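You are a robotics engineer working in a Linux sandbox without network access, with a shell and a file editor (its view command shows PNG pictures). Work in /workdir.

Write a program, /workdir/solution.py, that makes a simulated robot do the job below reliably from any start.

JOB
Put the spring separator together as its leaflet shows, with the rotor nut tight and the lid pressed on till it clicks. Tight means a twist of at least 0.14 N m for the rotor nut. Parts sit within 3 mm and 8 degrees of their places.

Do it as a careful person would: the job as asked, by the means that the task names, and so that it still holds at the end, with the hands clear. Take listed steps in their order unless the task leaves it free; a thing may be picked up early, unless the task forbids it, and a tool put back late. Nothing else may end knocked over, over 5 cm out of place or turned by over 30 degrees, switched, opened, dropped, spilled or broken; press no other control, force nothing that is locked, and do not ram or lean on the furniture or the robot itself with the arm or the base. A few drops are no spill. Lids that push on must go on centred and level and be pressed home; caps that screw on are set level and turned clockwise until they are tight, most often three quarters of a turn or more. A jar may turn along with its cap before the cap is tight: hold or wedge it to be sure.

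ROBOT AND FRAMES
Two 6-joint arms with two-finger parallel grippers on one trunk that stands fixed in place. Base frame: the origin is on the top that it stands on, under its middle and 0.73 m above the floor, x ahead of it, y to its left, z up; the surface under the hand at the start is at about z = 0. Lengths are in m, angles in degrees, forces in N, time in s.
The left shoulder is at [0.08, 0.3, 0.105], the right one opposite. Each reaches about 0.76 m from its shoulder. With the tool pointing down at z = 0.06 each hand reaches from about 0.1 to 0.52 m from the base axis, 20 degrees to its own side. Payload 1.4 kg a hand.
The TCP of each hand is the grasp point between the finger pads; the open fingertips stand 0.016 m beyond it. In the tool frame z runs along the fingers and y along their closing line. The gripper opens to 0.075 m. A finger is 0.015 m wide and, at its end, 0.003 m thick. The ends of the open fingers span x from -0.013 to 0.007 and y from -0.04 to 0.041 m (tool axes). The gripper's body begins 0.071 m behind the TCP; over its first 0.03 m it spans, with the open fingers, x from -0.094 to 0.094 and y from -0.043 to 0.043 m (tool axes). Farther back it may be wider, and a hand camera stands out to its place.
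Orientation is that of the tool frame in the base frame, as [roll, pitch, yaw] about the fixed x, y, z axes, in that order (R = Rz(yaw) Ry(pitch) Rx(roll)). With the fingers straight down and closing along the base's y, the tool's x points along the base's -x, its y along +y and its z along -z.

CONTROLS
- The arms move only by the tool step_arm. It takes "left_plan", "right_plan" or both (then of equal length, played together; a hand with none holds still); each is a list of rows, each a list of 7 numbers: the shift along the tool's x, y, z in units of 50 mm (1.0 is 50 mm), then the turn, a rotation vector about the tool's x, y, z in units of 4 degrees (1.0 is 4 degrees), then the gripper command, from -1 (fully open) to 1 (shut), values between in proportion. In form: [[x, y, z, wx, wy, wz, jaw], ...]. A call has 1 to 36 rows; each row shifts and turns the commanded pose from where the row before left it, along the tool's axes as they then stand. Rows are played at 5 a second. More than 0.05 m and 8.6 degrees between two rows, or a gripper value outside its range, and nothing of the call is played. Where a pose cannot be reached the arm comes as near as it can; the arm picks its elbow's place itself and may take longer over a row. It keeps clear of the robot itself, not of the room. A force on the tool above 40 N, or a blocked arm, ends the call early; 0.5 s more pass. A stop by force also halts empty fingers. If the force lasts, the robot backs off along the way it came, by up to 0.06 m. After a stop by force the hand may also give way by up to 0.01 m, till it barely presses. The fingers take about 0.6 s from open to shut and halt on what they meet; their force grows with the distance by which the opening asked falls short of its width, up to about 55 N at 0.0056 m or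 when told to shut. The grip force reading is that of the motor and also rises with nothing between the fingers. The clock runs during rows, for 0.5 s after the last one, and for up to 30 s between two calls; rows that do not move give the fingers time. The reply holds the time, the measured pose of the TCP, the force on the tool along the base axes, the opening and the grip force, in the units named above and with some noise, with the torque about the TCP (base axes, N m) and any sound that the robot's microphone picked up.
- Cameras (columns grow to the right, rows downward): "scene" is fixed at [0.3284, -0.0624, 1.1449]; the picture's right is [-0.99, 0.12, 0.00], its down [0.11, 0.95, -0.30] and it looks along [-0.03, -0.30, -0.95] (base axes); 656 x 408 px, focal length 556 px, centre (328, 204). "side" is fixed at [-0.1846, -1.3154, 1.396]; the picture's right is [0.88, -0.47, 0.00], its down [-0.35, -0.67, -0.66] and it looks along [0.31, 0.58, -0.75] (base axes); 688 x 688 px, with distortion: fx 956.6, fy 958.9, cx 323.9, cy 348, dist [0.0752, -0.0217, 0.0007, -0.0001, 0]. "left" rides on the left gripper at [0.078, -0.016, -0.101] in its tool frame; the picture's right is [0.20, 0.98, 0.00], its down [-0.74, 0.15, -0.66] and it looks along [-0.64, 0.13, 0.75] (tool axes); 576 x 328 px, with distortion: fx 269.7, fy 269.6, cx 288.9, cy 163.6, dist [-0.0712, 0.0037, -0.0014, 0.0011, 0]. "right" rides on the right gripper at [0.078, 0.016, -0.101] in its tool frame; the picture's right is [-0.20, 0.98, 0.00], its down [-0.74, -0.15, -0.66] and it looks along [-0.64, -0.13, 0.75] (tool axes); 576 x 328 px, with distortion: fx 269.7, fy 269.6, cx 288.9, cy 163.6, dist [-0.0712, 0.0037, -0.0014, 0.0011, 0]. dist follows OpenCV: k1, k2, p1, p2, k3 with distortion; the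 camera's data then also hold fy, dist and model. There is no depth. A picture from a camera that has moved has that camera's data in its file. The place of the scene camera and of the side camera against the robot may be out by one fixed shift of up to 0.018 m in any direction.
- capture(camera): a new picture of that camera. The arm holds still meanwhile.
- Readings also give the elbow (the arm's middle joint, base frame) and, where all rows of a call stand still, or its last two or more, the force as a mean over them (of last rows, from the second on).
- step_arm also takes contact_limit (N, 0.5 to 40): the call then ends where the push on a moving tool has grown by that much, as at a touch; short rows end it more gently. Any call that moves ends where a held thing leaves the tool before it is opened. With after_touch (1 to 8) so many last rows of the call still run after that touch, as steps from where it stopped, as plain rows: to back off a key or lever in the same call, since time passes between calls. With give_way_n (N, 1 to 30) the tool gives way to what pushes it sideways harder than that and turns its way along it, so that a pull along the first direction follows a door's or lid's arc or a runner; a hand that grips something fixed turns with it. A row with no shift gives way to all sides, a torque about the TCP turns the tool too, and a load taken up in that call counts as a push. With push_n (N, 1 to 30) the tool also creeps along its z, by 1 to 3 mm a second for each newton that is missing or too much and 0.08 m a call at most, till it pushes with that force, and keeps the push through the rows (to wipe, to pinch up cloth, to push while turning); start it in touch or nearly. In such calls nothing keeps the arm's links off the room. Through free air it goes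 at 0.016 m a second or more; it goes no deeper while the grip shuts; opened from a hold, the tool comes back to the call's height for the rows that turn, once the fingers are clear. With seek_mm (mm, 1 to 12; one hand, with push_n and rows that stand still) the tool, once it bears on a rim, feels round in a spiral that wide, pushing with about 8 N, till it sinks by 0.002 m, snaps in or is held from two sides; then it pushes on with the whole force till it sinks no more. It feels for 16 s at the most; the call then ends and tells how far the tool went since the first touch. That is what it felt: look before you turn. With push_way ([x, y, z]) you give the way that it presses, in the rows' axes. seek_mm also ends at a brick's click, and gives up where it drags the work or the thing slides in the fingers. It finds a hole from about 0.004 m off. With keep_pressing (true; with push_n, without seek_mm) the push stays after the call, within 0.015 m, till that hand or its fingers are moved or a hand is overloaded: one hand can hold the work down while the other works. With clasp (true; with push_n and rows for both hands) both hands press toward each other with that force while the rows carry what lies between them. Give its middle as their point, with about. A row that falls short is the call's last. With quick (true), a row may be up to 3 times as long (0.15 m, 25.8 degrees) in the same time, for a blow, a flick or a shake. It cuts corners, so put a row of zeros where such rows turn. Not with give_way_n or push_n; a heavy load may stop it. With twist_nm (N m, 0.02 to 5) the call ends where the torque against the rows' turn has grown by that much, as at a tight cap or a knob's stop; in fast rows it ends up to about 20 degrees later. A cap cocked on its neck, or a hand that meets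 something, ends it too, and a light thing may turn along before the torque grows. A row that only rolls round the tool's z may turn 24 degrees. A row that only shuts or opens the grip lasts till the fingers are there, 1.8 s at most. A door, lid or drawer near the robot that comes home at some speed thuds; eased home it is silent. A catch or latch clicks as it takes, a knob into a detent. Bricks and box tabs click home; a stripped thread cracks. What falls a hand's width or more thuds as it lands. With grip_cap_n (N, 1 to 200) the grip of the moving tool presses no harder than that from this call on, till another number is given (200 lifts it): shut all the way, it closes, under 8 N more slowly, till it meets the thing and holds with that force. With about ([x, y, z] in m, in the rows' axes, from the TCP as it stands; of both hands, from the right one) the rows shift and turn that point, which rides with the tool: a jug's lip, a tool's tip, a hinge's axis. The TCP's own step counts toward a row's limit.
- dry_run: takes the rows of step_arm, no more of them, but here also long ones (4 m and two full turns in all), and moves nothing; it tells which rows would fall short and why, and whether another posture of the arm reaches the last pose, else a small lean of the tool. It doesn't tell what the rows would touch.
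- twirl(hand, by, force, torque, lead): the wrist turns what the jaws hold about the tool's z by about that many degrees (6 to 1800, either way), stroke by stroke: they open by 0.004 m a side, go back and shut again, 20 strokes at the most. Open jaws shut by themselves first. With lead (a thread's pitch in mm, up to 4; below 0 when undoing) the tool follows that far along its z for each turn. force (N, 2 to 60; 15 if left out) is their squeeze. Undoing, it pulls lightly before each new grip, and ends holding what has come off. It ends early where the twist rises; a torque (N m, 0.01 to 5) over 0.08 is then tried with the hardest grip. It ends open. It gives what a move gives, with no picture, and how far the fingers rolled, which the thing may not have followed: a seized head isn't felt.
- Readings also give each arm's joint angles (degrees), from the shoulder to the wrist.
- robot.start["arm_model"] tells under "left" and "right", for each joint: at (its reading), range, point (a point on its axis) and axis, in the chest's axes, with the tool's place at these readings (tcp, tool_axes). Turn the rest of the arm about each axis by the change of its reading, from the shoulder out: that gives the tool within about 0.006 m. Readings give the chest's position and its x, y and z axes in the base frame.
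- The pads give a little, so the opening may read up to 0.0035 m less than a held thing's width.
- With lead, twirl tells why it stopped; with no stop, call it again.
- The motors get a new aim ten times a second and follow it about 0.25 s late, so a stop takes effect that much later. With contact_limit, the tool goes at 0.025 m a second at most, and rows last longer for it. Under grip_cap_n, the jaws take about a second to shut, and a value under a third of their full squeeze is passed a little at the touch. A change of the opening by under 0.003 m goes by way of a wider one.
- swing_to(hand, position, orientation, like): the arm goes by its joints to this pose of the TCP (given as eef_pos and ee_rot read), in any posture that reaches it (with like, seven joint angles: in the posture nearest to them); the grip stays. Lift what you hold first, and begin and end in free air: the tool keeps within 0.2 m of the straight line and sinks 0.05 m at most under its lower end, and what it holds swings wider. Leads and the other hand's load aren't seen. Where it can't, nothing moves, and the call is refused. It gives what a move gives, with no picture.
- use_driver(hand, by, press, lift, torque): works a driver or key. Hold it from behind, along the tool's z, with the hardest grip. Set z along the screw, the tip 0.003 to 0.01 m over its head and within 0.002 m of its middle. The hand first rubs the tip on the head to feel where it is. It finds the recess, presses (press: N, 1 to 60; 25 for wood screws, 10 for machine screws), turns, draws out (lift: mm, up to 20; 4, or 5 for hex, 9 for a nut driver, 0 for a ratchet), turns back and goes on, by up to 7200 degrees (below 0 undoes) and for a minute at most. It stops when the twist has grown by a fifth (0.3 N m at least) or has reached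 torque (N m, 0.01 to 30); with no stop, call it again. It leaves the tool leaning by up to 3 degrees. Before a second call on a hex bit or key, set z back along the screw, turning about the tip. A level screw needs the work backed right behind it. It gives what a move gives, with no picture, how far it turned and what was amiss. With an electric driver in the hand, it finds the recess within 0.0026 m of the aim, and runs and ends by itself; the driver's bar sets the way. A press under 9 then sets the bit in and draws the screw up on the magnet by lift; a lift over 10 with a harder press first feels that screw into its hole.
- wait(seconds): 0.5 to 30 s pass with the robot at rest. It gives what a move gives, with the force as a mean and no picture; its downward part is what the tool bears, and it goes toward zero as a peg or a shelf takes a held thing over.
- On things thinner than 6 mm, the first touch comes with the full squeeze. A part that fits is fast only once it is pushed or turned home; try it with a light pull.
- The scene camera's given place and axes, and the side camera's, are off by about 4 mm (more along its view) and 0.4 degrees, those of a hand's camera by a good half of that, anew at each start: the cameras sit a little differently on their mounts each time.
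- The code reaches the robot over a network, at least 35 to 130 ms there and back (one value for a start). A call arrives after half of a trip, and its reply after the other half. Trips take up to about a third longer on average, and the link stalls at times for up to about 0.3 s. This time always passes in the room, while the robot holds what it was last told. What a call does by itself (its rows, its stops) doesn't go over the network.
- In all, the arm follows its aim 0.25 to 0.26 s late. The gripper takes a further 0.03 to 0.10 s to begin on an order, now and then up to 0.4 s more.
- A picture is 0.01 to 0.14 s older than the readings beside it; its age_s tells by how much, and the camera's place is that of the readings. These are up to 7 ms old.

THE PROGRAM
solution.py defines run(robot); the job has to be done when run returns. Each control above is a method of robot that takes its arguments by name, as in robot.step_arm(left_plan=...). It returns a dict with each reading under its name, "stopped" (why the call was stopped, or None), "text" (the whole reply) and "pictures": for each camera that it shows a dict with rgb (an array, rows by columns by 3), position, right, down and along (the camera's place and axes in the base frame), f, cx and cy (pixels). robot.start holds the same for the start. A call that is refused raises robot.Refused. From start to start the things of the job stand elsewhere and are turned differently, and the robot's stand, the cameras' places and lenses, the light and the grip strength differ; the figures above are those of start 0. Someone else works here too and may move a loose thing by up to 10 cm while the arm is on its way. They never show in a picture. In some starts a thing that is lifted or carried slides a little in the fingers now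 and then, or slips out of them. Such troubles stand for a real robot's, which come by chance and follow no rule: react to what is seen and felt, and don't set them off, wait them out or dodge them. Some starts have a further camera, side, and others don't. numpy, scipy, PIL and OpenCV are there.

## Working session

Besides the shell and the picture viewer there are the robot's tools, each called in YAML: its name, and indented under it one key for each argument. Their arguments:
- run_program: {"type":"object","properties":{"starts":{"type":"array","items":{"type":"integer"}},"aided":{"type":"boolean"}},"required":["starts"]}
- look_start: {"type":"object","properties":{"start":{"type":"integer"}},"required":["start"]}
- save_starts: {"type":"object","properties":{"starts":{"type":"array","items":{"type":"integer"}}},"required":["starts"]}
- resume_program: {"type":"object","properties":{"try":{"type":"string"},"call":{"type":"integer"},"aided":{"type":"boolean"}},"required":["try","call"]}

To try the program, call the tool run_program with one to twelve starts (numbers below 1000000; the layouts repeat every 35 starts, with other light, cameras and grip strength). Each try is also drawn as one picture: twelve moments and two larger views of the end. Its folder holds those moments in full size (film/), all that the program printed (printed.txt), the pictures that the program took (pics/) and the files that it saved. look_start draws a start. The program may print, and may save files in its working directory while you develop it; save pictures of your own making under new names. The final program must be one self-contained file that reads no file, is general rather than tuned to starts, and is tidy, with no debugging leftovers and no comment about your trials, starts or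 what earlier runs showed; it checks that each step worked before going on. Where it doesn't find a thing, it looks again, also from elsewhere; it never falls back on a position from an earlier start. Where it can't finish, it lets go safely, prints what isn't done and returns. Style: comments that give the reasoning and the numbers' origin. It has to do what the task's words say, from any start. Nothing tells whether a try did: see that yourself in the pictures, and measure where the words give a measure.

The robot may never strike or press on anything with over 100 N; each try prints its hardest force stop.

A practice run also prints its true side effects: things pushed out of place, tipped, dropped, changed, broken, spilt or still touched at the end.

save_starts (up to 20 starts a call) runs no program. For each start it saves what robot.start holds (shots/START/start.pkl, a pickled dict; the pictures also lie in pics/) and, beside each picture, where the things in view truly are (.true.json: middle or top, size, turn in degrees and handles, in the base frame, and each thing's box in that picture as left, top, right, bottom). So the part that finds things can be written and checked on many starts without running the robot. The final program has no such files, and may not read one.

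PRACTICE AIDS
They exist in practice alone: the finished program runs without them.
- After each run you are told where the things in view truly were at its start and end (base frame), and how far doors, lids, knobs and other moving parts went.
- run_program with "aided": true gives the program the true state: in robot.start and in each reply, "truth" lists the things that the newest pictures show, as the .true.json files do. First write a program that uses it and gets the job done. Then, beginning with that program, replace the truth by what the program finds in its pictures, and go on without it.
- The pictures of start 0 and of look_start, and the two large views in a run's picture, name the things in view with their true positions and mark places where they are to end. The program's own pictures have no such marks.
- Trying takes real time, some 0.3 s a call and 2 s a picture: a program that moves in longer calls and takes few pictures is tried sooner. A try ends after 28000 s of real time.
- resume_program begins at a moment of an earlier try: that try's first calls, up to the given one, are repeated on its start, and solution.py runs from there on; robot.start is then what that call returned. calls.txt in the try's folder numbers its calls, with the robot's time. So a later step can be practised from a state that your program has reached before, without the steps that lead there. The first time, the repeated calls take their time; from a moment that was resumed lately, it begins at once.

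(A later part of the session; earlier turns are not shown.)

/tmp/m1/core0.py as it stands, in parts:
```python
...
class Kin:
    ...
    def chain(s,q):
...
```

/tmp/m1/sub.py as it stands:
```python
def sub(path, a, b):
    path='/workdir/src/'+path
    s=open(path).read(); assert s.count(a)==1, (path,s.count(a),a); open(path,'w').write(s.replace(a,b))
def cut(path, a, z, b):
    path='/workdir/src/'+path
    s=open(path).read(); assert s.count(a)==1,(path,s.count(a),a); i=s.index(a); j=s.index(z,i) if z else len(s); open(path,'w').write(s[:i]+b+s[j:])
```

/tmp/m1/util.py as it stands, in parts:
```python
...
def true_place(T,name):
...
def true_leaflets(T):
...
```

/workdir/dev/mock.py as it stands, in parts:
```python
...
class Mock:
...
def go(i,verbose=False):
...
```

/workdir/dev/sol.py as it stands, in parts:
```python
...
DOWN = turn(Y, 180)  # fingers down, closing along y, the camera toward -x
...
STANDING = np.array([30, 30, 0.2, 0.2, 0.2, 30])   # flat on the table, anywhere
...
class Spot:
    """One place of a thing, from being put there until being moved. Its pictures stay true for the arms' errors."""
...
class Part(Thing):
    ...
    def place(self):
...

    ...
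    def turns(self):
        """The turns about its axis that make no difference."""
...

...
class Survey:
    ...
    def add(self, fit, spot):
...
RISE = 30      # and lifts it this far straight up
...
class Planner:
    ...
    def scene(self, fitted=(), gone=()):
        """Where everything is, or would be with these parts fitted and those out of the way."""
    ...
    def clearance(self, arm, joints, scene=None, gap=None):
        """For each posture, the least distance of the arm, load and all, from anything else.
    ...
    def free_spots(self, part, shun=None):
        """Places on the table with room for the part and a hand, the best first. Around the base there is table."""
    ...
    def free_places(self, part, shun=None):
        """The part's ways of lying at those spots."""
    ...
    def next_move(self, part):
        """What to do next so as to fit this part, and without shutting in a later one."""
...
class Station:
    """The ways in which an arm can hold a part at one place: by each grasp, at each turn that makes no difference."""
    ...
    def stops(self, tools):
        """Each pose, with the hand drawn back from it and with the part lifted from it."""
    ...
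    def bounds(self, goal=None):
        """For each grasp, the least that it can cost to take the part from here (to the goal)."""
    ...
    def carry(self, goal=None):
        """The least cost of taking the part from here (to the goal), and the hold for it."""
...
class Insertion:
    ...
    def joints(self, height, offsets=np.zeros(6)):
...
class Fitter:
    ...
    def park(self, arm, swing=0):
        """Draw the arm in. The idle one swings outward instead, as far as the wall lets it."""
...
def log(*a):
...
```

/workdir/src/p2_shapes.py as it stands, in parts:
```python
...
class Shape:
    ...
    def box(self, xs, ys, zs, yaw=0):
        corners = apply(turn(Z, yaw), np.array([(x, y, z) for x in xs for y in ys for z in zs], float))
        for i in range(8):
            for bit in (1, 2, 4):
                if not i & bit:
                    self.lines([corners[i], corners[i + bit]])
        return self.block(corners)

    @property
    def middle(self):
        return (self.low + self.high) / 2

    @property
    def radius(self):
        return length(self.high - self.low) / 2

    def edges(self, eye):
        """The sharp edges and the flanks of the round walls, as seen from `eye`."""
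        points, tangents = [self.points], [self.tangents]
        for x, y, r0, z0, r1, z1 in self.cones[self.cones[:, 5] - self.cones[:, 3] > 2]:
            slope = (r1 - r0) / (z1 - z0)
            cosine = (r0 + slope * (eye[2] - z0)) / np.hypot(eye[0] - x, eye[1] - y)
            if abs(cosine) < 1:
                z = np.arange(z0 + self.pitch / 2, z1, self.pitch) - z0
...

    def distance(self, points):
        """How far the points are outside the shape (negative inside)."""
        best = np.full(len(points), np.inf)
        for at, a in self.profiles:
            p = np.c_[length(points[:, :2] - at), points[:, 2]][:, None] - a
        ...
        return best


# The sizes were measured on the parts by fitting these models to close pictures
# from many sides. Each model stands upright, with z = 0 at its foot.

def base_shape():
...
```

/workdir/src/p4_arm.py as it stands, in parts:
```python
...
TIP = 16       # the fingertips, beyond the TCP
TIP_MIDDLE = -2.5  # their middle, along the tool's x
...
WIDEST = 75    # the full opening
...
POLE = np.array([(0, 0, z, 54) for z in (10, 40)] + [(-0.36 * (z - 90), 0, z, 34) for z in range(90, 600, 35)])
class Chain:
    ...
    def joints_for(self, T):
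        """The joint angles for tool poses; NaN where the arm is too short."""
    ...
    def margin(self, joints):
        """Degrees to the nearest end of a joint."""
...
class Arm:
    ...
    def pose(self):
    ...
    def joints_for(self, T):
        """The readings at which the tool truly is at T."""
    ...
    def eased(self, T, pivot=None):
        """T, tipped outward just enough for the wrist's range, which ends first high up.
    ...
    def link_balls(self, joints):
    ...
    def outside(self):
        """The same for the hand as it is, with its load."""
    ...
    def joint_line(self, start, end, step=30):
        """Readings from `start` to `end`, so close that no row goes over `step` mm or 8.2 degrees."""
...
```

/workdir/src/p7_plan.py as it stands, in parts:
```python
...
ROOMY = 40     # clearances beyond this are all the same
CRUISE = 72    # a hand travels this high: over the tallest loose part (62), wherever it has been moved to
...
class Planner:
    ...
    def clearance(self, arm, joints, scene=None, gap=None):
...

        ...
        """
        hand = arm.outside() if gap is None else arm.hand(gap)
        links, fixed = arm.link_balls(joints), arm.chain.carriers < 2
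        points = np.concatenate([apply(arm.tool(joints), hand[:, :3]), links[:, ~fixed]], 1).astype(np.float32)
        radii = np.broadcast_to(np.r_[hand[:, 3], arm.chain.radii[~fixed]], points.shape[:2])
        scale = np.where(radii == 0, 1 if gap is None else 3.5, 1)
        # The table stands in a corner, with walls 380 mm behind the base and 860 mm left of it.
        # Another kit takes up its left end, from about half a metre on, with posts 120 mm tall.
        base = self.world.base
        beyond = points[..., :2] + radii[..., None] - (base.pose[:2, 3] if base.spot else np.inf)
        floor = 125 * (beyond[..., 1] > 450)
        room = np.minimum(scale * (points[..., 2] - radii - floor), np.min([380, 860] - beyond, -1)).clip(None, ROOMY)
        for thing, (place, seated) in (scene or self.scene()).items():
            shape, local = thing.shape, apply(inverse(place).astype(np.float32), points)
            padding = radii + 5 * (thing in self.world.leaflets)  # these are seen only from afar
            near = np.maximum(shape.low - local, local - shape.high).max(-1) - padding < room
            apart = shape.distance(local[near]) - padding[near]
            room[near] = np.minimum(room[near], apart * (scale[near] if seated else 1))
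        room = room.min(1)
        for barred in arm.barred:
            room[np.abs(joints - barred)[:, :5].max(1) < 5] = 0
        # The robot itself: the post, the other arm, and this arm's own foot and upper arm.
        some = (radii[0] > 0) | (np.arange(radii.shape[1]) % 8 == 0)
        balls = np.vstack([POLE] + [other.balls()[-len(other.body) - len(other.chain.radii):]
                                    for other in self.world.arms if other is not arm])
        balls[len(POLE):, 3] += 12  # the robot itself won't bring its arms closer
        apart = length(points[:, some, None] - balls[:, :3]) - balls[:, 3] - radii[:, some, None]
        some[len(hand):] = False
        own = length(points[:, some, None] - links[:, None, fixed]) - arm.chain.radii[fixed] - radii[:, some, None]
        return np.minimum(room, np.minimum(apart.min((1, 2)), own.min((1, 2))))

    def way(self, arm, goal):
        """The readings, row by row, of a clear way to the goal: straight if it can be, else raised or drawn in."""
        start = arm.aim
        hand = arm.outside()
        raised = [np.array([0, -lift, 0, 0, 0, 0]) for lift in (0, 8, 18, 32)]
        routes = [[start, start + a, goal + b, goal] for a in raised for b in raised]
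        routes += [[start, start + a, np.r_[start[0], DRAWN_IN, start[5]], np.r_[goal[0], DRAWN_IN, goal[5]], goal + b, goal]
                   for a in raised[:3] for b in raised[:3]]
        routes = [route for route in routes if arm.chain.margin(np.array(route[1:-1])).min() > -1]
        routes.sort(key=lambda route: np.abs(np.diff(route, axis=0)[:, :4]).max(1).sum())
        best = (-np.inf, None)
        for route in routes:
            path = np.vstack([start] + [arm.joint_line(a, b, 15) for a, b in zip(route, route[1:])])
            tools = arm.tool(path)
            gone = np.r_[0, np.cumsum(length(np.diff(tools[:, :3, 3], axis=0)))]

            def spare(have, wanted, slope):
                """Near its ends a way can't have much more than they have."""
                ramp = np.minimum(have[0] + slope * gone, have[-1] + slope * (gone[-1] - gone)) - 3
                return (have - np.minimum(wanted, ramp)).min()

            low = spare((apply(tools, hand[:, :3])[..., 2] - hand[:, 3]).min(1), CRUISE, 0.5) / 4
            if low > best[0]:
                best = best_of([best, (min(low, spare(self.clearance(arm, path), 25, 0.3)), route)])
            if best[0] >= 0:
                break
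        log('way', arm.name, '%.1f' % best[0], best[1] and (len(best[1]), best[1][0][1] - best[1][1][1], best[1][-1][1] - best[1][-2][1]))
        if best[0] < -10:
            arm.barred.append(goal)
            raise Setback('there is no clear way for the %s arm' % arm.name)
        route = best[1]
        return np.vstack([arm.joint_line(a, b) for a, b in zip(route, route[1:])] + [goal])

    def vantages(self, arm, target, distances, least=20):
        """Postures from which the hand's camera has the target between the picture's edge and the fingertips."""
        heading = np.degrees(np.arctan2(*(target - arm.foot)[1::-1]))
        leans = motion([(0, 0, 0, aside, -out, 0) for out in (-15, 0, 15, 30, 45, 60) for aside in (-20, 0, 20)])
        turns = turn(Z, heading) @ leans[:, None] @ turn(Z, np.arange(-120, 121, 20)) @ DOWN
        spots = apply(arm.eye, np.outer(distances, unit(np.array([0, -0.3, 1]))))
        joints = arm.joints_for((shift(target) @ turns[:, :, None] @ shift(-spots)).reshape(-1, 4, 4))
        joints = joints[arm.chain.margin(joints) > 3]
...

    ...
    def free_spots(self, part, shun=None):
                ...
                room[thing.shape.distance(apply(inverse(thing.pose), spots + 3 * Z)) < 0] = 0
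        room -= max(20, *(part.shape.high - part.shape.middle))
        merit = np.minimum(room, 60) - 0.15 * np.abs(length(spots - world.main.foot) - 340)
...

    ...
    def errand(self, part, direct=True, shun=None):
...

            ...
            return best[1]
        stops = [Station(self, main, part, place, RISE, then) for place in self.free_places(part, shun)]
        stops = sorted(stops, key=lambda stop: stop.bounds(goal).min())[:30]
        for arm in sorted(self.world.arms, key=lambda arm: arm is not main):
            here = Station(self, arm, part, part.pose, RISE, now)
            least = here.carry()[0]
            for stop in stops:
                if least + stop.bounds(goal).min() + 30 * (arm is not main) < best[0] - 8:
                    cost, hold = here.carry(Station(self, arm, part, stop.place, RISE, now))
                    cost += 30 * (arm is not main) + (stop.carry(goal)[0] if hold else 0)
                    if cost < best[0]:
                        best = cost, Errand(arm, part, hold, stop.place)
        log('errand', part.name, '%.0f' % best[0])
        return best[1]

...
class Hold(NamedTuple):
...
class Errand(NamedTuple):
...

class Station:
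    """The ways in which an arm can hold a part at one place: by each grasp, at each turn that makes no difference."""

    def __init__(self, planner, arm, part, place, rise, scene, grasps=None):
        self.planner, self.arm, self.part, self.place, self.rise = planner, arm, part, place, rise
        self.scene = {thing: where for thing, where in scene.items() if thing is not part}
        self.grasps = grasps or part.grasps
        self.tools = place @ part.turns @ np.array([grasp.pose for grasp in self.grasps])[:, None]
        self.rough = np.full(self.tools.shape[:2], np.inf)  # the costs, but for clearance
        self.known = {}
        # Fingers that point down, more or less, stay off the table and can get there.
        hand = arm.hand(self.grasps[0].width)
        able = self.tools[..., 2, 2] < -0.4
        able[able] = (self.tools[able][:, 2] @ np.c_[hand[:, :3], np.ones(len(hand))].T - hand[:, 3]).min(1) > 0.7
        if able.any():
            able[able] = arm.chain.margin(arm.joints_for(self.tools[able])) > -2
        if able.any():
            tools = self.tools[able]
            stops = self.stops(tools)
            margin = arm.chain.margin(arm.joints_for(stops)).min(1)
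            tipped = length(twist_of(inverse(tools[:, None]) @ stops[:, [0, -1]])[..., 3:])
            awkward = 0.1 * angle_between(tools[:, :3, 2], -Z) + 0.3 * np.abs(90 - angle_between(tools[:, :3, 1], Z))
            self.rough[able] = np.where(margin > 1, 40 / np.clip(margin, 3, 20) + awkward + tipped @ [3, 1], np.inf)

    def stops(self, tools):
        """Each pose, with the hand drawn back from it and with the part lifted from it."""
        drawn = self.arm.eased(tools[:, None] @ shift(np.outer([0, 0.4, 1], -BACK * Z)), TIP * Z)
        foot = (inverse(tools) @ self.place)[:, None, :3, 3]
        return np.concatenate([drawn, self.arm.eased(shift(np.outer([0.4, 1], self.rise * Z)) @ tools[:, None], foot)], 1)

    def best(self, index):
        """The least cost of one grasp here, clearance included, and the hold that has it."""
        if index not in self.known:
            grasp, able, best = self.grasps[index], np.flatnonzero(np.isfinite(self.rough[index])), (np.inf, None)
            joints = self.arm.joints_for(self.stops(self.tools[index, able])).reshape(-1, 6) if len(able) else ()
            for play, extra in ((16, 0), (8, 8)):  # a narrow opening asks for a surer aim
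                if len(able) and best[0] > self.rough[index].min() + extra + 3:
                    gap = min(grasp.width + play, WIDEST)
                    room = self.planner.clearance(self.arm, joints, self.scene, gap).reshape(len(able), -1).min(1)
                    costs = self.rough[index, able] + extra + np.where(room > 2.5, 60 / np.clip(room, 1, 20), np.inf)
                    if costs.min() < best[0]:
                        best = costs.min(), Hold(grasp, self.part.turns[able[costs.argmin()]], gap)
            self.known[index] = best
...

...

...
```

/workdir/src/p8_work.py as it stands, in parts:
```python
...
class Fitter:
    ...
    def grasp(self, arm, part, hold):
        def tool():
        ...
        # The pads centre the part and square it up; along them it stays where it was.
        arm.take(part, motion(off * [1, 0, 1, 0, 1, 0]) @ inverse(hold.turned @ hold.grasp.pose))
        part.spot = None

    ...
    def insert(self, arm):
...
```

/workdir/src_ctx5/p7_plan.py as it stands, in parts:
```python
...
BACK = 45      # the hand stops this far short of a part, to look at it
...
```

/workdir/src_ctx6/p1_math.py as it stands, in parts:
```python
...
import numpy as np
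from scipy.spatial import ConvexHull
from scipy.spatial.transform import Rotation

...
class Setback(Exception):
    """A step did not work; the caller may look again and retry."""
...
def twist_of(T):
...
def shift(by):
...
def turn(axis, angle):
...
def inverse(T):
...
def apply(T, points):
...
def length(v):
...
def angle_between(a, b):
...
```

View /tmp/a.png

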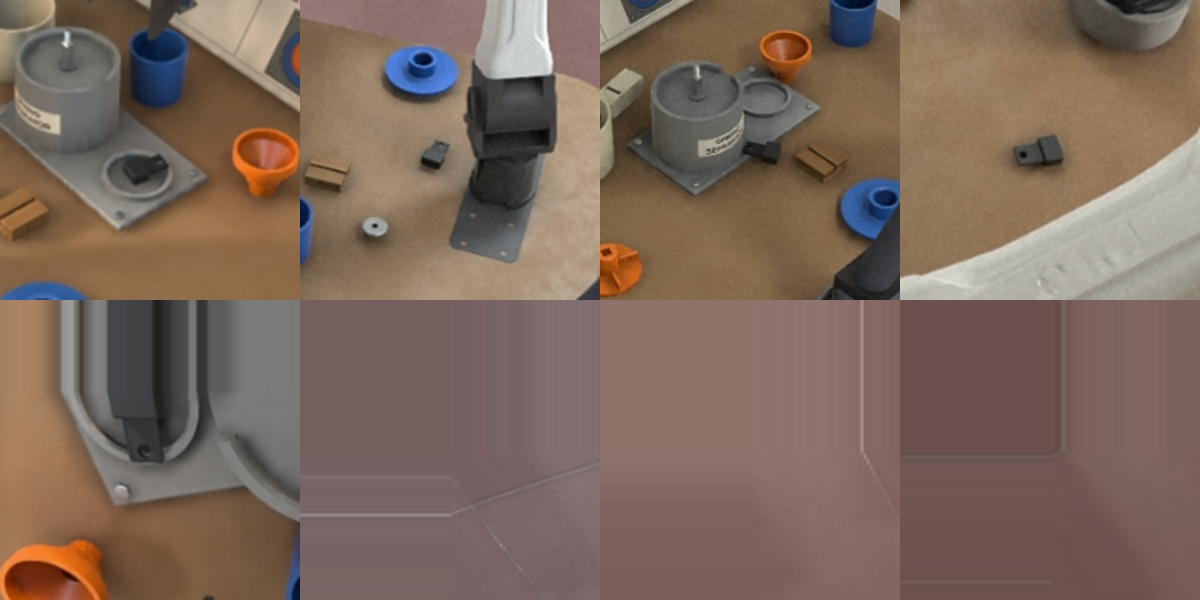

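```bash
cd /workdir/dev; export OMP_NUM_THREADS=1 OPENBLAS_NUM_THREADS=1; cat > t26.py <<'E'
from mock import *
def setup(i):
    r=Mock(i); f=Fitter(r); w=f.world; T=true_things(i)
    for t in [w.base,w.rest]+w.parts: t.spot=Spot(true_place(T,t.name),STANDING); t.spot.seen_by=set(w.arms)
    for t,p in zip(w.leaflets,true_leaflets(T)): t.spot=Spot(p,STANDING)
    for a in w.arms[::-1]: f.park(a)
    return f,w,f.planner
if __name__=='__main__':
  for i in map(int,sys.argv[1:]):
    f,w,P=setup(i); g=w.gate; print(i,g.pose[:3].round(2).tolist())
    for arm in w.arms:
        st=Station(P,arm,g,g.pose,RISE,P.scene()); idx=np.argwhere(np.isfinite(st.rough)); print(arm.name,len(g.grasps),'able',len(idx),'carry',st.carry()[0])
        rows=[]
        for k,t in idx:
            J=arm.joints_for(st.stops(st.tools[k,t][None]))[0]; gap=g.grasps[k].width+8
            c=P.clearance(arm,J,st.scene,gap); c0=P.clearance(arm,J,{w.rest:st.scene[w.rest]},gap)
            rows.append((c.min(),c0.min(),c.argmin(),st.rough[k,t],g.grasps[k].width,g.grasps[k].cost,*st.tools[k,t][:3,2],*J[0]))
        rows=np.array(rows)
        if len(rows): print(rows[np.argsort(-rows[:,0])][:4].round(1))
E
timeout 300 python3 t26.py 18 29 11 14 | sed 's/  */ /g'
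```

```text
18 [[-0.05, 0.21, 0.98, 340.93], [0.01, 0.98, -0.21, -376.16], [-1.0, 0.0, -0.05, 13.97]]
right 734 able 210 carry 18.132330548701958
[[ 10.2 40. 0. 2.3 21.6 18. -0.1 0. -1. -14.5 24.4 97.1 61.6 90.1 -2.5]
 [ 10. 40. 0. 2.7 21.6 18. 0.1 -0. -1. -14.7 17.1 105.8 50.2 89.7 -2.7]
 [ 9.9 40. 0. 2.7 21.6 15. 0.1 -0. -1. -14.7 15.3 108.3 49.4 89.7 -2.7]
 [ 9.7 33.3 0. 4.4 37. 14. -0.1 -0.2 -1. -13.6 14.4 109.7 58.5 105.1 88.3]]
left 734 able 0 carry inf
29 [[0.0, -0.99, 0.16, 133.11], [0.0, 0.16, 0.99, -338.27], [-1.0, 0.0, 0.0, 6.0]]
right 734 able 239 carry inf
[[ -2.9 -2.4 0. 5.6 21.6 18. -0.1 -0.5 -0.9 51.2 -5.4 148.4 63.7 104.4 -26.3]
 [ -3.9 -3.9 4. 5.7 21.6 15. -0.1 -0.5 -0.9 50.8 -6.3 148.7 64.1 104.6 -26.8]
 [ -4.2 -4.2 2. 6.1 21.6 9. -0.1 -0.5 -0.8 51.4 -3.1 148.3 64.2 105.6 -25.4]
 [ -4.2 -4.2 2. 6. 21.6 7. -0.1 -0.5 -0.8 51.4 -2.7 148.5 63.7 105.6 -25.4]]
left 734 able 24 carry inf
[[-34.2 -34.2 0. 6.9 21.6 10. -0.1 -0.7 -0.7 79.3 47.3 73.9 11.5 75.2 -13.2]
 [-34.4 -34.4 0. 6.9 21.6 9. -0.1 -0.7 -0.7 79.2 47.2 74.3 11.3 75.2 -13.3]
 [-34.6 -34.6 0. 6.9 21.6 10. -0.1 -0.7 -0.7 79.2 47.1 74.6 11. 75.2 -13.3]
 [-35.4 -35.4 0. 6.9 21.6 7. -0.1 -0.7 -0.7 79.3 47.6 73.6 11.5 75.3 -13.2]]
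11 [[-0.05, 0.0, 1.0, 222.53], [0.0, 1.0, 0.0, -120.0], [-1.0, 0.0, -0.05, 7.97]]
right 734 able 204 carry inf
[[ 1.3 1.3 0. 10.8 21.6 15. 0.5 -0. -0.9 69.2 -10.9 148.6 32.1 115.1 -113. ]
 [ -0.1 -0.1 0. 9.6 21.6 18. 0.5 -0. -0.9 70. -10.8 148.8 32.1 115.2 -112.2]
 [ -1.5 -1.5 0. 10. 21.6 14. 0.5 -0. -0.9 69.7 -10.5 149.1 31.4 115.2 -112.5]
 [ -2. 1.2 0. 11.3 21.6 11. 0.5 -0. -0.9 69. -10.6 148.8 31.4 115.1 -113.3]]
left 734 able 202 carry 30.25725411753113
[[ 10.2 14. 0. 4.1 21.6 18. 0.1 -0. -1. 73.8 39.5 75.9 62.7 96.7 -106.3]
 [ 7.6 7.8 0. 4.4 21.6 18. 0.3 -0. -1. 77.6 38.1 81.7 56.5 106.6 -103. ]
 [ 3.7 9. 4. 4.4 21.6 15. 0.3 -0. -1. 77.2 38.2 81.4 56.6 106.6 -103.3]
 [ 3.3 12.8 0. 4.1 21.6 14. 0.1 -0. -1. 73.8 39.6 76.1 62.3 96.7 -106.4]]
14 [[-0.0, -0.22, -0.97, 167.03], [0.0, -0.97, 0.22, 92.84], [-1.0, 0.0, 0.0, 6.0]]
right 734 able 317 carry 8.870298137222195
[[29.7 29.7 0. 2.1 21.6 18. 0. 0. -1. 73.9 32.8 85.2 62. 90. 86.9]
 [29.7 29.7 0. 2.1 21.6 15. 0. 0. -1. 73.5 32.9 85.2 62. 90. 86.5]
 [29.7 29.7 0. 2.1 21.6 12. 0. 0. -1. 73.1 32.9 85.1 62. 90. 86. ]
 [29.7 29.7 0. 2.1 21.6 15. 0. 0. -1. 72.6 33. 85. 62. 90. 85.6]]
left 734 able 271 carry 8.852705543705195
[[ 29.8 29.8 0. 2. 21.6 18. 0. 0. -1. 61.5 -2.7 130.9 51.9 90. 48.5]
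 [ 29.8 29.8 0. 2. 21.6 15. 0. 0. -1. 61. -2.3 130.4 51.9 90. 48. ]
 [ 29.8 29.8 0. 2. 21.6 12. 0. 0. -1. 60.5 -1.8 130. 51.8 90. 47.5]
 [ 29.8 29.8 0. 2. 21.6 15. 0. 0. -1. 60. -1.4 129.6 51.8 90. 47. ]]
```

```bash
cd /workdir/dev; export OMP_NUM_THREADS=1 OPENBLAS_NUM_THREADS=1; python3 - <<'E'
from sub import *
cut('p7_plan.py','    def way(self, arm, goal):','    def vantages','''    def way(self, arm, goal):
        """The readings, row by row, of a short and clear way to the goal.

        It is the cheapest path over stops above both ends. A leg is checked only once it
        is part of such a path, and then costs the more, the more room it lacks.
        """
        ends, hand = np.array([arm.aim, goal]), arm.outside()
        tools = arm.tool(ends)

        def room(postures):
            lowest = (apply(arm.tool(postures), hand[:, :3])[..., 2] - hand[:, 3]).min(1)
            return np.c_[lowest, self.clearance(arm, postures)]

        def lack(postures):
            far = length(arm.tool(postures)[:, None, :3, 3] - tools[:, :3, 3])
            wanted = (at_ends + far[..., None] * [0.5, 0.3] - 3).min(1).clip(None, [CRUISE, 25])
            lacking = (wanted - room(postures)).clip(0)
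            return np.where(lacking[:, 1] > 0.6 * wanted[:, 1].clip(0), np.inf, lacking @ [0.25, 1])

        at_ends = room(ends)  # near its ends a way can't have much more room than they have
        backed = [shift(far * Z) @ tools for far in (35, 80)] + [tools @ shift(-far * Z) for far in (35, 80)]
        stops = [ends - [0, lift, 0, 0, 0, 0] for lift in (8, 18, 32)] + [arm.joints_for(arm.eased(T)) for T in backed]
        stops += [[(swing, *bend, roll) for swing in (*ends[:, 0], ends[:, 0].mean(), ends[:, 0].mean() / 2)
                   for bend in (DRAWN_IN, UPRIGHT) for roll in ends[:, 5]]]
        stops = np.vstack(stops)
        stops = stops[arm.chain.margin(stops) > 0]
        stops = np.vstack([ends, stops[lack(stops) < 10]])
        costs = 5 + (np.abs(stops[:, None] - stops) * [1, 1, 1, 1, 0.5, 0.2]).max(-1)
        checked = set()
        while True:
            before, route = dijkstra(costs, indices=0, return_predecessors=True)[1], [1]
            if before[1] < 0:
                arm.barred.append(goal)
                raise Setback('there is no clear way for the %s arm' % arm.name)
            while route[0]:
                route.insert(0, before[route[0]])
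            legs = list(zip(route, route[1:]))
            new = [leg for leg in legs if leg not in checked]
            if not new:
                log('way', arm.name, len(checked), len(stops), route, '%.1f' % max(lack(arm.joint_line(stops[a], stops[b], 15)).max() for a, b in legs))
                return np.vstack([arm.joint_line(stops[a], stops[b]) for a, b in legs])
            a, b = new[0]
            costs[a, b] += 20 * lack(arm.joint_line(stops[a], stops[b], 15)).max()
            checked.add((a, b))

''')
sub('p1_math.py','from scipy.spatial import ConvexHull\n','from scipy.sparse.csgraph import dijkstra\nfrom scipy.spatial import ConvexHull\n')
sub('p7_plan.py','''        self.tools = place @ part.turns @ np''','''        # A lying part may also be picked up with the hand canted; the pads then set it square.
        picked = part.spot and place is part.pose and abs(place[2, 2]) < 0.5
        self.turns = (part.turns[:, None] @ turn(Z, [0, -12, 12] if picked else [0])).reshape(-1, 4, 4)
        self.tools = place @ self.turns @ np''')
sub('p7_plan.py','Hold(grasp, self.part.turns[able','Hold(grasp, self.turns[able')
sub('p7_plan.py','+ 0.3 * np.abs(90 - angle_between(tools[:, :3, 1], Z))','+ np.abs(90 - angle_between(tools[:, :3, 1], Z))')
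sub('p8_work.py','@ inverse(hold.turned @ hold.grasp.pose))','@ inverse(hold.grasp.pose))')
E
./build.sh; (timeout 550 python3 mock.py 10 11 14 > /tmp/m1.txt &  timeout 550 python3 mock.py 28 29 > /tmp/m2.txt; wait); cut -c1-250 /tmp/m1.txt /tmp/m2.txt
```

```text
not done: []
10 calls 286 t 461.0 cpu 53 | catcup rotsea rotnut dru[17> drusea chugat> chugat lidsea hopsea | ['tighten 256 16 -1.0']
not done: []
28 calls 264 t 398.0 cpu 31 | catcup rotsea rotnut drusea chugat lidsea hopsea | ['tighten 256 16 -1.0']
not done: []
29 calls 276 t 426.0 cpu 70 | catcup rotsea rotnut drusea chugat> chugat lidsea hopsea | ['tighten 232 -8 -1.0']
```

```bash
cd /workdir/dev; export OMP_NUM_THREADS=1 OPENBLAS_NUM_THREADS=1; cat > t27.py <<'E'
from mock import *
t0=time.time()
def lg(*a):
    s=' '.join(map(str,a))
    if s.startswith(('ERRAND','errand','SETBACK')) or 'w' in sys.argv[2:] and s.startswith('way'): print('%.0f'%(time.time()-t0),s[:130],flush=True)
sol.log=lg
go(int(sys.argv[1]))
E
(timeout 200 python3 t27.py 11 > /tmp/m1.txt &  timeout 200 python3 t27.py 18 > /tmp/m2.txt; wait); head -30 /tmp/m1.txt; head -14 /tmp/m2.txt
```

```text
32 errand hopper 25
32 ERRAND right hopper [140.  20.   0.] w 56 gap 72 down 1.00 t 28
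62 ERRAND right catch cup seat w 55 gap 71 down 1.00 t 50
92 ERRAND right rotor seat w 20 gap 36 down 0.99 t 73
123 ERRAND right rotor nut seat w 24.2 gap 40.2 down 1.00 t 100
175 errand chute gate 103
175 ERRAND left chute gate [249.25  76.02   5.8 ] w 21.6 gap 37.6 down 0.99 t 4
34 errand chute gate inf
41 ERRAND right catch cup seat w 55 gap 71 down 1.00 t 23
64 ERRAND right rotor seat w 20 gap 36 down 0.99 t 45
87 ERRAND right rotor nut seat w 24.2 gap 40.2 down 1.00 t 74
110 ERRAND right drum seat w 24 gap 40 down 1.00 t 294
126 errand chute gate inf
150 SETBACK there is no way to grasp the chute gate
there is no way to grasp the chute gate
163 errand chute gate inf
188 SETBACK there is no way to grasp the chute gate
```

```bash
cd /workdir/dev; export OMP_NUM_THREADS=1 OPENBLAS_NUM_THREADS=1; cat > t28.py <<'E'
from t26 import *
import cProfile,pstats
f,w,P=setup(11); pr=cProfile.Profile(); pr.enable(); P.next_move(w.cup); pr.disable()
pstats.Stats(pr).sort_stats('cumtime').print_stats(16)
f,w,P=setup(18); g=w.gate; then=P.scene(fitted=w.parts[:4]); main=w.main; now=P.scene()
goal=Station(P,main,g,g.place,g.over,then); print('goal',goal.carry()[0], P.free_spots(g))
here=Station(P,main,g,g.pose,RISE,now); print('here',here.carry()[0])
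stops=[Station(P,main,g,p,RISE,then) for p in P.free_places(g)]; stops=sorted(stops,key=lambda s:s.bounds(goal).min())
for s in stops[:30:3]: print(s.place[:3,3],s.place[:2,2],s.bounds(goal).min(),s.carry(goal)[0],here.carry(Station(P,main,g,s.place,RISE,now))[0])
E
timeout 400 python3 t28.py | grep -v "^$" | cut -c1-150
```

```text
         7956216 function calls (7956212 primitive calls) in 37.123 seconds
   Ordered by: cumulative time
   List reduced from 198 to 16 due to restriction <16>
   ncalls  tottime  percall  cumtime  percall filename:lineno(function)
        1    0.000    0.000   37.123   37.123 /workdir/dev/sol.py:1441(next_move)
        7    0.000    0.000   36.076    5.154 /workdir/dev/sol.py:1407(ease)
       13    0.005    0.000   35.841    2.757 /workdir/dev/sol.py:1533(carry)
      876    0.079    0.000   35.835    0.041 /workdir/dev/sol.py:1514(best)
     1736    2.345    0.001   30.428    0.018 /workdir/dev/sol.py:1270(clearance)
     7869    7.871    0.001   21.239    0.003 /workdir/dev/sol.py:197(distance)
   224998   15.246    0.000   15.246    0.000 {method 'reduce' of 'numpy.ufunc' objects}
    58369    0.075    0.000    7.264    0.000 /workdir/dev/sol.py:70(length)
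     6269    0.082    0.000    5.709    0.001 /workdir/dev/sol.py:746(joints_for)
      893    0.028    0.000    5.487    0.006 /workdir/dev/sol.py:1508(stops)
     1786    0.121    0.000    5.373    0.003 /workdir/dev/sol.py:755(eased)
    25751    0.120    0.000    5.314    0.000 /workdir/dev/sol.py:719(_bent)
    25751    0.709    0.000    5.194    0.000 /workdir/dev/sol.py:666(loads)
   121041    0.064    0.000    4.560    0.000 {method 'sum' of 'numpy.ndarray' objects}
goal 19.82641327008168 [array([ 320., -520.,    0.]), array([ 280., -120.,    0.]), array([ 460., -200.,    0.]), array([ 360., -460.,    0.]), array(
here 20.23233054870195
[ 320.  -538.5    5.8] [0. 1.] 38.17485169358031 inf 27.13123158748649
[ 280.  -101.5    5.8] [-0. -1.] 38.17485169358031 inf 34.38509326669221
[ 378.5 -460.     5.8] [-1.  0.] 38.17485169358031 inf 45.972817272249515
[ 336.02 -510.75    5.8 ] [-0.87 -0.5 ] 38.174851693580315 inf 26.631217088073917
[ 369.25 -476.02    5.8 ] [-0.5   0.87] 38.174851693580315 inf 34.35711417674734
[ 476.02 -370.75    5.8 ] [-0.87 -0.5 ] 38.174851693580315 inf 41.74844594173038
[ 476.02 -389.25    5.8 ] [-0.87  0.5 ] 38.17485169358032 inf 34.38863895295959
[ 376.02 -469.25    5.8 ] [-0.87  0.5 ] 38.19177634694398 inf 32.366193847900234
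[ 296.02 -129.25    5.8 ] [-0.87  0.5 ] 38.598807533268214 inf 26.520054363723563
[ 310.75 -536.02    5.8 ] [0.5  0.87] 40.02682900769889 inf 26.26219903728251
```

```bash
cd /workdir/dev; export OMP_NUM_THREADS=1 OPENBLAS_NUM_THREADS=1; python3 - <<'E'
from sub import *
cut('p2_shapes.py','    def distance(self, points):','\n\n# The sizes','''    def distance(self, points, within=np.inf):
        """How far the points are outside the shape (negative inside), up to `within`."""
        best = np.full(len(points), within, float)
        x, y, z = points.T
        for at, a in self.profiles:
            r = np.hypot(x - at[0], y - at[1])
            near = np.maximum(r - a[:, 0].max(), z - a[:, 1].max()) < best
            out, up = r[near] - a[:, :1], z[near] - a[:, 1:]
            run, rise = (np.roll(a, -1, 0) - a).T[..., None]
            along = np.clip((out * run + up * rise) / (run ** 2 + rise ** 2), 0, 1)
            inside = (((up >= 0) != (up >= rise)) & ((run * up - rise * out) * rise > 0)).sum(0) % 2
            best[near] = np.minimum(best[near], np.hypot(out - along * run, up - along * rise).min(0) * (1 - 2 * inside))
        for planes in self.blocks:
            d = planes[:, :3] @ points.T + planes[:, 3:]
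            best = np.minimum(best, np.sqrt((np.maximum(d, 0) ** 2).sum(0)) + np.minimum(d.max(0), 0))
        return best
''')
cut('p7_plan.py','        hand = arm.outside() if gap is None','    def way(','''        hand = arm.outside() if gap is None else arm.hand(gap)
        links, fixed = arm.link_balls(joints), arm.chain.carriers < 2
        points = np.concatenate([apply(arm.tool(joints), hand[:, :3]), links[:, ~fixed]], 1)
        radii = np.r_[hand[:, 3], arm.chain.radii[~fixed]]
        scale = np.where(radii == 0, 1 if gap is None else 3.5, 1)
        # The table stands in a corner, with walls 380 mm behind the base and 860 mm left of it.
        # Another kit takes up its left end, from about half a metre on, with posts 120 mm tall.
        base = self.world.base
        back, left = (points[..., i] + radii - (base.pose[i, 3] if base.spot else np.inf) for i in (0, 1))
        room = np.min([scale * (points[..., 2] - radii - 125 * (left > 450)), 380 - back, 860 - left], (0, 2), initial=ROOMY)
        for barred in arm.barred:
            room[np.abs(joints - barred)[:, :5].max(1) < 5] = 0
        # The robot itself: the post, the other arm, and this arm's own foot and upper arm.
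        some = (radii > 0) | (np.arange(len(radii)) % 8 == 0)
        balls = np.vstack([POLE] + [other.balls()[-len(other.body) - len(other.chain.radii):]
                                    for other in self.world.arms if other is not arm])
        balls[len(POLE):, 3] += 12  # the robot itself won't bring its arms closer
        apart = cdist(points[:, some].reshape(-1, 3), balls[:, :3]) - balls[:, 3]
        room = np.minimum(room, (apart.min(1).reshape(len(room), -1) - radii[some]).min(1))
        some[len(hand):] = False
        own = length(points[:, some, None] - links[:, None, fixed]) - arm.chain.radii[fixed] - radii[some, None]
        room = np.minimum(room, own.min((1, 2)))
        for thing, (place, seated) in (scene or self.scene()).items():
            padding = radii + 5 * (thing in self.world.leaflets)  # these are seen only from afar
            shape, local, weight = thing.shape, apply(inverse(place), points), scale ** seated
            within = room[:, None] / weight + padding
            row, column = np.nonzero(np.max([np.abs(local[..., i] - shape.middle[i]) - shape.size[i] / 2
                                             for i in range(3)], 0) < within)
            apart = shape.distance(local[row, column], within[row, column]) - padding[column]
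            np.minimum.at(room, row, apart * weight[column])
        return room

''')
sub('p2_shapes.py','''    @property
    def radius(self):
        return length(self.high - self.low) / 2
''','''    @property
    def size(self):
        return self.high - self.low

    @property
    def radius(self):
        return length(self.size) / 2
''')
sub('p1_math.py','from scipy.spatial.transform','from scipy.spatial.distance import cdist\nfrom scipy.spatial.transform')
sub('p7_plan.py','room -= max(20, *(part.shape.high - part.shape.middle))','room -= max(20, *part.shape.size / 2)')
cut('p7_plan.py','        stops = [Station(self, main, part, place, RISE, then)','        log(\'errand\'','''        stops = [Station(self, main, part, place, RISE, then) for place in self.free_places(part, shun)]
        for arm in sorted(self.world.arms, key=lambda arm: arm is not main):
            here, untried, handover = Station(self, arm, part, part.pose, RISE, now), list(stops), 30 * (arm is not main)
            least = here.carry()[0] + handover + 8  # a gain of under 8 isn't worth the search
            for _ in stops[:30]:
                stop = min(untried, key=lambda stop: stop.bounds(goal).min())
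                untried.remove(stop)
                if least + stop.bounds(goal).min() < best[0] and least + stop.carry(goal)[0] < best[0]:
                    cost, hold = here.carry(Station(self, arm, part, stop.place, RISE, now))
                    cost += handover + stop.carry(goal)[0]
                    if cost < best[0]:
                        best = cost, Errand(arm, part, hold, stop.place)
''')
cut('p7_plan.py','class Station:',None,'''class Station:
    """The ways in which an arm can hold a part at one place: by each grasp, at each turn that makes no difference."""

    def __init__(self, planner, arm, part, place, rise, scene, grasps=None):
        self.planner, self.arm = planner, arm
        self.place, self.scene = place, {thing: where for thing, where in scene.items() if thing is not part}
        self.grasps, self.known = grasps or part.grasps, {}
        self.own = np.array([grasp.cost for grasp in self.grasps])
        # A lying part may also be picked up with the hand canted; the pads then set it square.
        picked = part.spot and place is part.pose and abs(place[2, 2]) < 0.5
        self.turns = (part.turns[:, None] @ turn(Z, [0, -12, 12] if picked else [0])).reshape(-1, 4, 4)
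        tools = place @ self.turns @ np.array([grasp.pose for grasp in self.grasps])[:, None]
        self.rough = np.full(tools.shape[:2], np.inf)      # the costs, but for clearance
        self.joints = np.zeros(tools.shape[:2] + (5, 6))   # at the part, drawn back from it, and with it lifted
        # Fingers that point down, more or less, stay off the table and can get there.
        hand = arm.hand(self.grasps[0].width)
        able = tools[..., 2, 2] < -0.4
        able[able] = (tools[able][:, 2] @ np.c_[hand[:, :3], np.ones(len(hand))].T - hand[:, 3]).min(1) > 0.7
        if able.any():
            able[able] = arm.chain.margin(arm.joints_for(tools[able])) > -2
        if able.any():
            tools = tools[able][:, None]
            drawn = arm.eased(tools @ shift(np.outer([0, 0.4, 1], -BACK * Z)), TIP * Z)
            lifted = arm.eased(shift(np.outer([0.4, 1], rise * Z)) @ tools, (inverse(tools) @ place)[..., :3, 3])
            stops = np.concatenate([drawn, lifted], 1)
            self.joints[able] = arm.joints_for(stops)
            margin = arm.chain.margin(self.joints[able]).min(1)
            tipped = length(twist_of(inverse(tools) @ stops[:, [0, -1]])[..., 3:])
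            awkward = 0.1 * angle_between(tools[:, 0, :3, 2], -Z) + np.abs(90 - angle_between(tools[:, 0, :3, 1], Z))
            self.rough[able] = np.where(margin > 1, 40 / np.clip(margin, 3, 20) + awkward + tipped @ [3, 1], np.inf)
        self.least = self.rough.min(1) + 3  # what each grasp costs here at least

    def best(self, index):
        """The least cost of one grasp here, clearance included, and the hold that has it."""
        if index not in self.known:
            grasp, best = self.grasps[index], (np.inf, None)
            for play, extra in ((16, 0), (8, 8)):  # a narrow opening asks for a surer aim
                gap, able = min(grasp.width + play, WIDEST), np.flatnonzero(self.rough[index] + extra + 3 < best[0])
                room = np.full(len(able), np.inf)
                for stops in self.joints[index].swapaxes(0, 1):
                    if len(able):
                        room = np.minimum(room, self.planner.clearance(self.arm, stops[able], self.scene, gap))
                        able, room = able[room > 2.5], room[room > 2.5]
                costs = self.rough[index, able] + extra + 60 / np.minimum(room, 20)
                if costs.min(initial=np.inf) < best[0]:
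                    best = costs.min(), Hold(grasp, self.turns[able[costs.argmin()]], gap)
            self.known[index], self.least[index] = best, best[0]
        return self.known[index]

    def bounds(self, goal=None):
        """For each grasp, the least that it can cost to take the part from here (to the goal)."""
        return self.own + self.least + (goal.least if goal else 0)

    def carry(self, goal=None):
        """The least cost of taking the part from here (to the goal), and the hold for it."""
        bounds, best = self.bounds(goal), (np.inf, None)
        for index in np.argsort(bounds):
            if bounds[index] >= best[0] - 3:
                break
            cost = self.own[index] + (goal.best(index)[0] if goal else 0)
            if cost < best[0] and cost + self.best(index)[0] < best[0]:
                best = cost + self.best(index)[0], self.best(index)[1]
        return best
''')
E
./build.sh; sed -i 's/print_stats(16)/print_stats(12)/; s/stops\[:30:3\]/stops[:60:12]/' t28.py; timeout 400 python3 t28.py | grep -v "^$" | cut -c1-130
```

```text
         2996792 function calls (2996788 primitive calls) in 6.272 seconds
   Ordered by: cumulative time
   List reduced from 198 to 12 due to restriction <12>
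   ncalls  tottime  percall  cumtime  percall filename:lineno(function)
        1    0.000    0.000    6.272    6.272 /workdir/dev/sol.py:1450(next_move)
        7    0.000    0.000    5.491    0.784 /workdir/dev/sol.py:1415(ease)
       14    0.004    0.000    4.885    0.349 /workdir/dev/sol.py:1543(carry)
      910    0.056    0.000    4.881    0.005 /workdir/dev/sol.py:1522(best)
     1822    0.519    0.000    4.799    0.003 /workdir/dev/sol.py:1276(clearance)
     7720    0.041    0.000    2.292    0.000 /workdir/dev/sol.py:725(_bent)
     7720    0.320    0.000    2.251    0.000 /workdir/dev/sol.py:672(loads)
       18    0.021    0.001    1.362    0.076 /workdir/dev/sol.py:1493(__init__)
     8409    0.891    0.000    1.358    0.000 /workdir/dev/sol.py:202(distance)
      144    0.010    0.000    1.237    0.009 /workdir/dev/sol.py:752(joints_for)
    15008    0.489    0.000    1.033    0.000 /workdir/dev/sol.py:661(moved)
     1822    0.011    0.000    1.013    0.001 /workdir/dev/sol.py:797(balls)
goal 19.82641327008168 [array([ 320., -520.,    0.]), array([ 280., -120.,    0.]), array([ 460., -200.,    0.]), array([ 360., -4
here 20.23233005323196
[ 320.  -538.5    5.8] [0. 1.] 38.17485169358031 inf 27.131231405562303
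[ 369.25 -476.02    5.8 ] [-0.5   0.87] inf inf 34.35711450586237
[ 296.02 -129.25    5.8 ] [-0.87  0.5 ] inf inf 26.520055523364512
[ 303.98 -510.75    5.8 ] [ 0.87 -0.5 ] inf inf 28.606284200522815
[ 443.98 -190.75    5.8 ] [ 0.87 -0.5 ] inf inf 35.999306537546786
```

```bash
cd /workdir/dev; export OMP_NUM_THREADS=1 OPENBLAS_NUM_THREADS=1; cat > t29.py <<'E'
from t26 import *
f,w,P=setup(18); g=w.gate; main=w.main
for gone in ([],[w.hopper],[w.lid],[w.hopper,w.lid],w.leaflets):
    then=P.scene(fitted=w.parts[:4],gone=gone)
    goal=Station(P,main,g,g.place,g.over,then); ok=[i for i in range(len(g.grasps)) if np.isfinite(goal.least[i]) and goal.best(i)[1]]
    leans=sorted({(round(np.degrees(np.arctan2(g.grasps[i].pose[0,2],-g.grasps[i].pose[2,2]))),g.grasps[i].width) for i in ok if g.grasps[i].width<30})
    stops=[Station(P,main,g,p,RISE,then) for p in P.free_places(g)]; c=[s.carry(goal)[0] for s in stops]
    print([t.name for t in gone],[l[0] for l in leans],np.round(np.sort(c)[:8]))
E
timeout 400 python3 t29.py | grep -v "^$" | cut -c1-230
```

```text
[] [-33, 33, 37, 41, 45] [inf inf inf inf inf inf inf inf]
['hopper'] [-33, 33, 37, 41, 45] [inf inf inf inf inf inf inf inf]
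['lid'] [-33, 33, 37, 41, 45] [inf inf inf inf inf inf inf inf]
['hopper', 'lid'] [-33, 33, 37, 41, 45] [inf inf inf inf inf inf inf inf]
['leaflet', 'leaflet'] [-33, 33, 37, 41, 45] [inf inf inf inf inf inf inf inf]
```

```bash
cd /workdir/dev; export OMP_NUM_THREADS=1 OPENBLAS_NUM_THREADS=1; cat > t29.py <<'E'
from t26 import *
def leans(g,st):
    ok=[i for i in range(len(g.grasps)) if np.isfinite(st.least[i]) and st.best(i)[1] and g.grasps[i].width<30]
    out={}
    for i in ok:
        l=round(np.degrees(np.arctan2(g.grasps[i].pose[0,2],-g.grasps[i].pose[2,2]))); out[l]=min(out.get(l,99),round(st.best(i)[0]+st.own[i]))
    return dict(sorted(out.items()))
seen=set()
for s in range(35):
    T=true_things(s); key=tuple(true_place(T,'base')[:2,3].round())
    if key in seen and s!=18: continue
    seen.add(key)
    f,w,P=setup(s); g=w.gate; main=w.main
    then=P.scene(fitted=w.parts[:4],gone=w.parts[4:])
    print(s,np.array(key),leans(g,Station(P,main,g,g.place,g.over,then)))
    if s==18:
        for p in list(P.free_places(g))[:12:2]: print('   ',p[:2,3],p[:2,2],{k:v for k,v in leans(g,Station(P,main,g,p,RISE,then)).items() if abs(k)<62})
E
timeout 500 python3 t29.py | grep -v "^$" | cut -c1-200
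```

```text
0 [ 348. -382.] {-33: 37, 33: 9, 37: 10, 41: 10, 45: 10, 49: 11, 53: 11, 57: 12, 60: 12, 61: 12}
1 [348. -82.] {-61: 12, -60: 11, -57: 11, -53: 11, -49: 10, -45: 10, -41: 10, -37: 9, -33: 9, 33: 9, 37: 10, 41: 10, 45: 10, 49: 11, 53: 11, 57: 11, 60: 12, 61: 12}
3 [298. -32.] {-61: 12, -60: 11, -57: 11, -53: 11, -49: 11, -45: 11, -41: 10, -37: 10, -33: 11, 33: 8, 37: 9, 41: 9, 45: 10, 49: 10, 53: 10, 57: 11, 60: 11, 61: 11}
11 [298. -82.] {-61: 12, -60: 12, -57: 11, -53: 11, -49: 10, -45: 10, -41: 10, -37: 9, -33: 9, 33: 9, 37: 9, 41: 10, 45: 10, 49: 10, 53: 11, 57: 12, 60: 12, 61: 12}
16 [348. -32.] {-61: 11, -60: 11, -57: 11, -53: 11, -49: 10, -45: 10, -41: 10, -37: 10, -33: 10, 33: 8, 37: 9, 41: 9, 45: 10, 49: 10, 53: 10, 57: 11, 60: 11, 61: 11}
18 [ 348. -282.] {-33: 48, 33: 20, 37: 21, 41: 23, 45: 25}
    [ 301.5 -520. ] [1. 0.] {}
    [ 310.75 -536.02] [0.5  0.87] {-61: 18, -60: 18, -57: 19, -53: 21, -49: 23, -45: 25}
    [ 329.25 -536.02] [-0.5   0.87] {-61: 18, -60: 18, -57: 19, -53: 21, -49: 22}
    [ 338.5 -520. ] [-1.  0.] {-61: 18, -60: 18, -57: 20, -53: 21, -49: 22, -45: 23}
    [ 329.25 -503.98] [-0.5  -0.87] {-61: 30, -60: 29, 57: 22, 60: 19, 61: 19}
    [ 310.75 -503.98] [ 0.5  -0.87] {}
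19 [ 348. -132.] {-61: 22, -60: 22, -57: 18, -53: 16, -49: 14, -45: 13, -41: 12, -37: 12, -33: 11, 33: 12, 37: 13, 41: 14, 45: 15, 49: 19, 53: 22, 57: 22}
20 [ 348. -182.] {-49: 24, -45: 22, -41: 20, -37: 20, -33: 20, 33: 20, 37: 21, 41: 23, 45: 25}
22 [ 298. -132.] {-61: 22, -60: 22, -57: 22, -53: 18, -49: 16, -45: 14, -41: 13, -37: 13, -33: 12, 33: 12, 37: 13, 41: 15, 45: 17, 49: 21, 53: 22}
```

```bash
cd /workdir/dev; export OMP_NUM_THREADS=1 OPENBLAS_NUM_THREADS=1; cat > t30.py <<'E'
from t26 import *
f,w,P=setup(18); g=w.gate; a=w.main; then=P.scene(fitted=w.parts[:4],gone=w.parts[4:])
for up in (0,10):
  for yaw in (0,180):
    for lean in (-57,-45,-33,45,49,53,57):
        T=shift(up*Z)@g.place@turn(Z,yaw)@shift(29.3*Z)@turn(Y,lean)@DOWN@shift([-TIP_MIDDLE,0,0.5-TIP])
        J=a.joints_for(np.array([T,T@shift(-32*Z),shift((30-up)*Z)@T]))
        c={t.name:P.clearance(a,np.nan_to_num(J),{t:pl},29.6).min() for t,pl in then.items()}; k=min(c,key=c.get)
        if up==0 or a.chain.margin(J).min()>-10: print(up,yaw,round(np.degrees(np.arctan2((inverse(g.place@turn(Z,yaw))@T)[0,2],-T[2,2]))),T[:3,2].round(1),'camup %.1f'%T[2,0],J[0].round(),a.chain.margin(J).round(),k,round(c[k]))
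E
timeout 500 python3 t30.py | grep -v "^$" | sed 's/  */ /g'| cut -c1-200
```

```text
0 0 57 [ 0. -0.8 -0.5] camup -0.8 [ 16. 12. 99. 91. 144. 117.] [ -3. -13. -10.] drum 20
0 0 45 [ 0. -0.7 -0.7] camup -0.7 [ 10. 7. 99. 84. 134. 104.] [ 4. -5. -3.] drum 23
0 0 33 [ 0. -0.5 -0.8] camup -0.5 [ 3. 4. 98. 80. 123. 93.] [ 8. -1. 1.] drum 26
0 0 -45 [-0. 0.7 -0.7] camup 0.7 [-36. 28. 86. 96. 55. 44.] [ -8. -16. -14.] drum 22
0 0 -49 [-0. 0.8 -0.7] camup 0.8 [-37. 31. 86. 98. 53. 41.] [-10. -18. -16.] drum 15
0 0 -53 [-0. 0.8 -0.6] camup 0.8 [-37. 33. 85. 101. 51. 38.] [-13. -21. -19.] drum 11
0 0 -57 [-0. 0.8 -0.5] camup 0.8 [-38. 36. 85. 103. 49. 35.] [-15. -23. -21.] drum 10
0 180 57 [-0. 0.8 -0.5] camup -0.8 [ -32. 26. 83. 110. 45. -139.] [-22. -30. -29.] drum 20
0 180 45 [-0. 0.7 -0.7] camup -0.7 [ -27. 18. 86. 100. 51. -126.] [-12. -21. -19.] drum 23
0 180 33 [-0. 0.5 -0.8] camup -0.5 [ -22. 12. 89. 92. 60. -115.] [ -4. -13. -11.] drum 26
0 180 -45 [ 0. -0.7 -0.7] camup 0.7 [ 21. 15. 103. 81. 131. -62.] [ 7. -2. 0.] drum -4
0 180 -49 [ 0. -0.8 -0.7] camup 0.8 [ 22. 17. 104. 82. 135. -59.] [ 6. -3. -1.] drum -3
0 180 -53 [ 0. -0.8 -0.6] camup 0.8 [ 23. 19. 104. 84. 137. -55.] [ 4. -5. -2.] drum -10
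0 180 -57 [ 0. -0.8 -0.5] camup 0.8 [ 23. 22. 104. 86. 140. -51.] [ 2. -6. -4.] drum -16
10 0 45 [ 0. -0.7 -0.7] camup -0.7 [ 10. 7. 96. 86. 134. 104.] [ 2. -8. -3.] drum 34
10 0 33 [ 0. -0.5 -0.8] camup -0.5 [ 3. 4. 95. 82. 123. 93.] [ 6. -3. 1.] base 40
10 180 -45 [ 0. -0.7 -0.7] camup 0.7 [ 21. 14. 102. 83. 131. -62.] [ 5. -4. 0.] drum -4
10 180 -49 [ 0. -0.8 -0.7] camup 0.8 [ 22. 16. 102. 85. 135. -59.] [ 3. -5. -1.] drum -3
10 180 -53 [ 0. -0.8 -0.6] camup 0.8 [ 23. 19. 102. 86. 137. -55.] [ 2. -7. -2.] drum -3
10 180 -57 [ 0. -0.8 -0.5] camup 0.8 [ 23. 21. 102. 88. 140. -51.] [ 0. -9. -4.] drum -8
```

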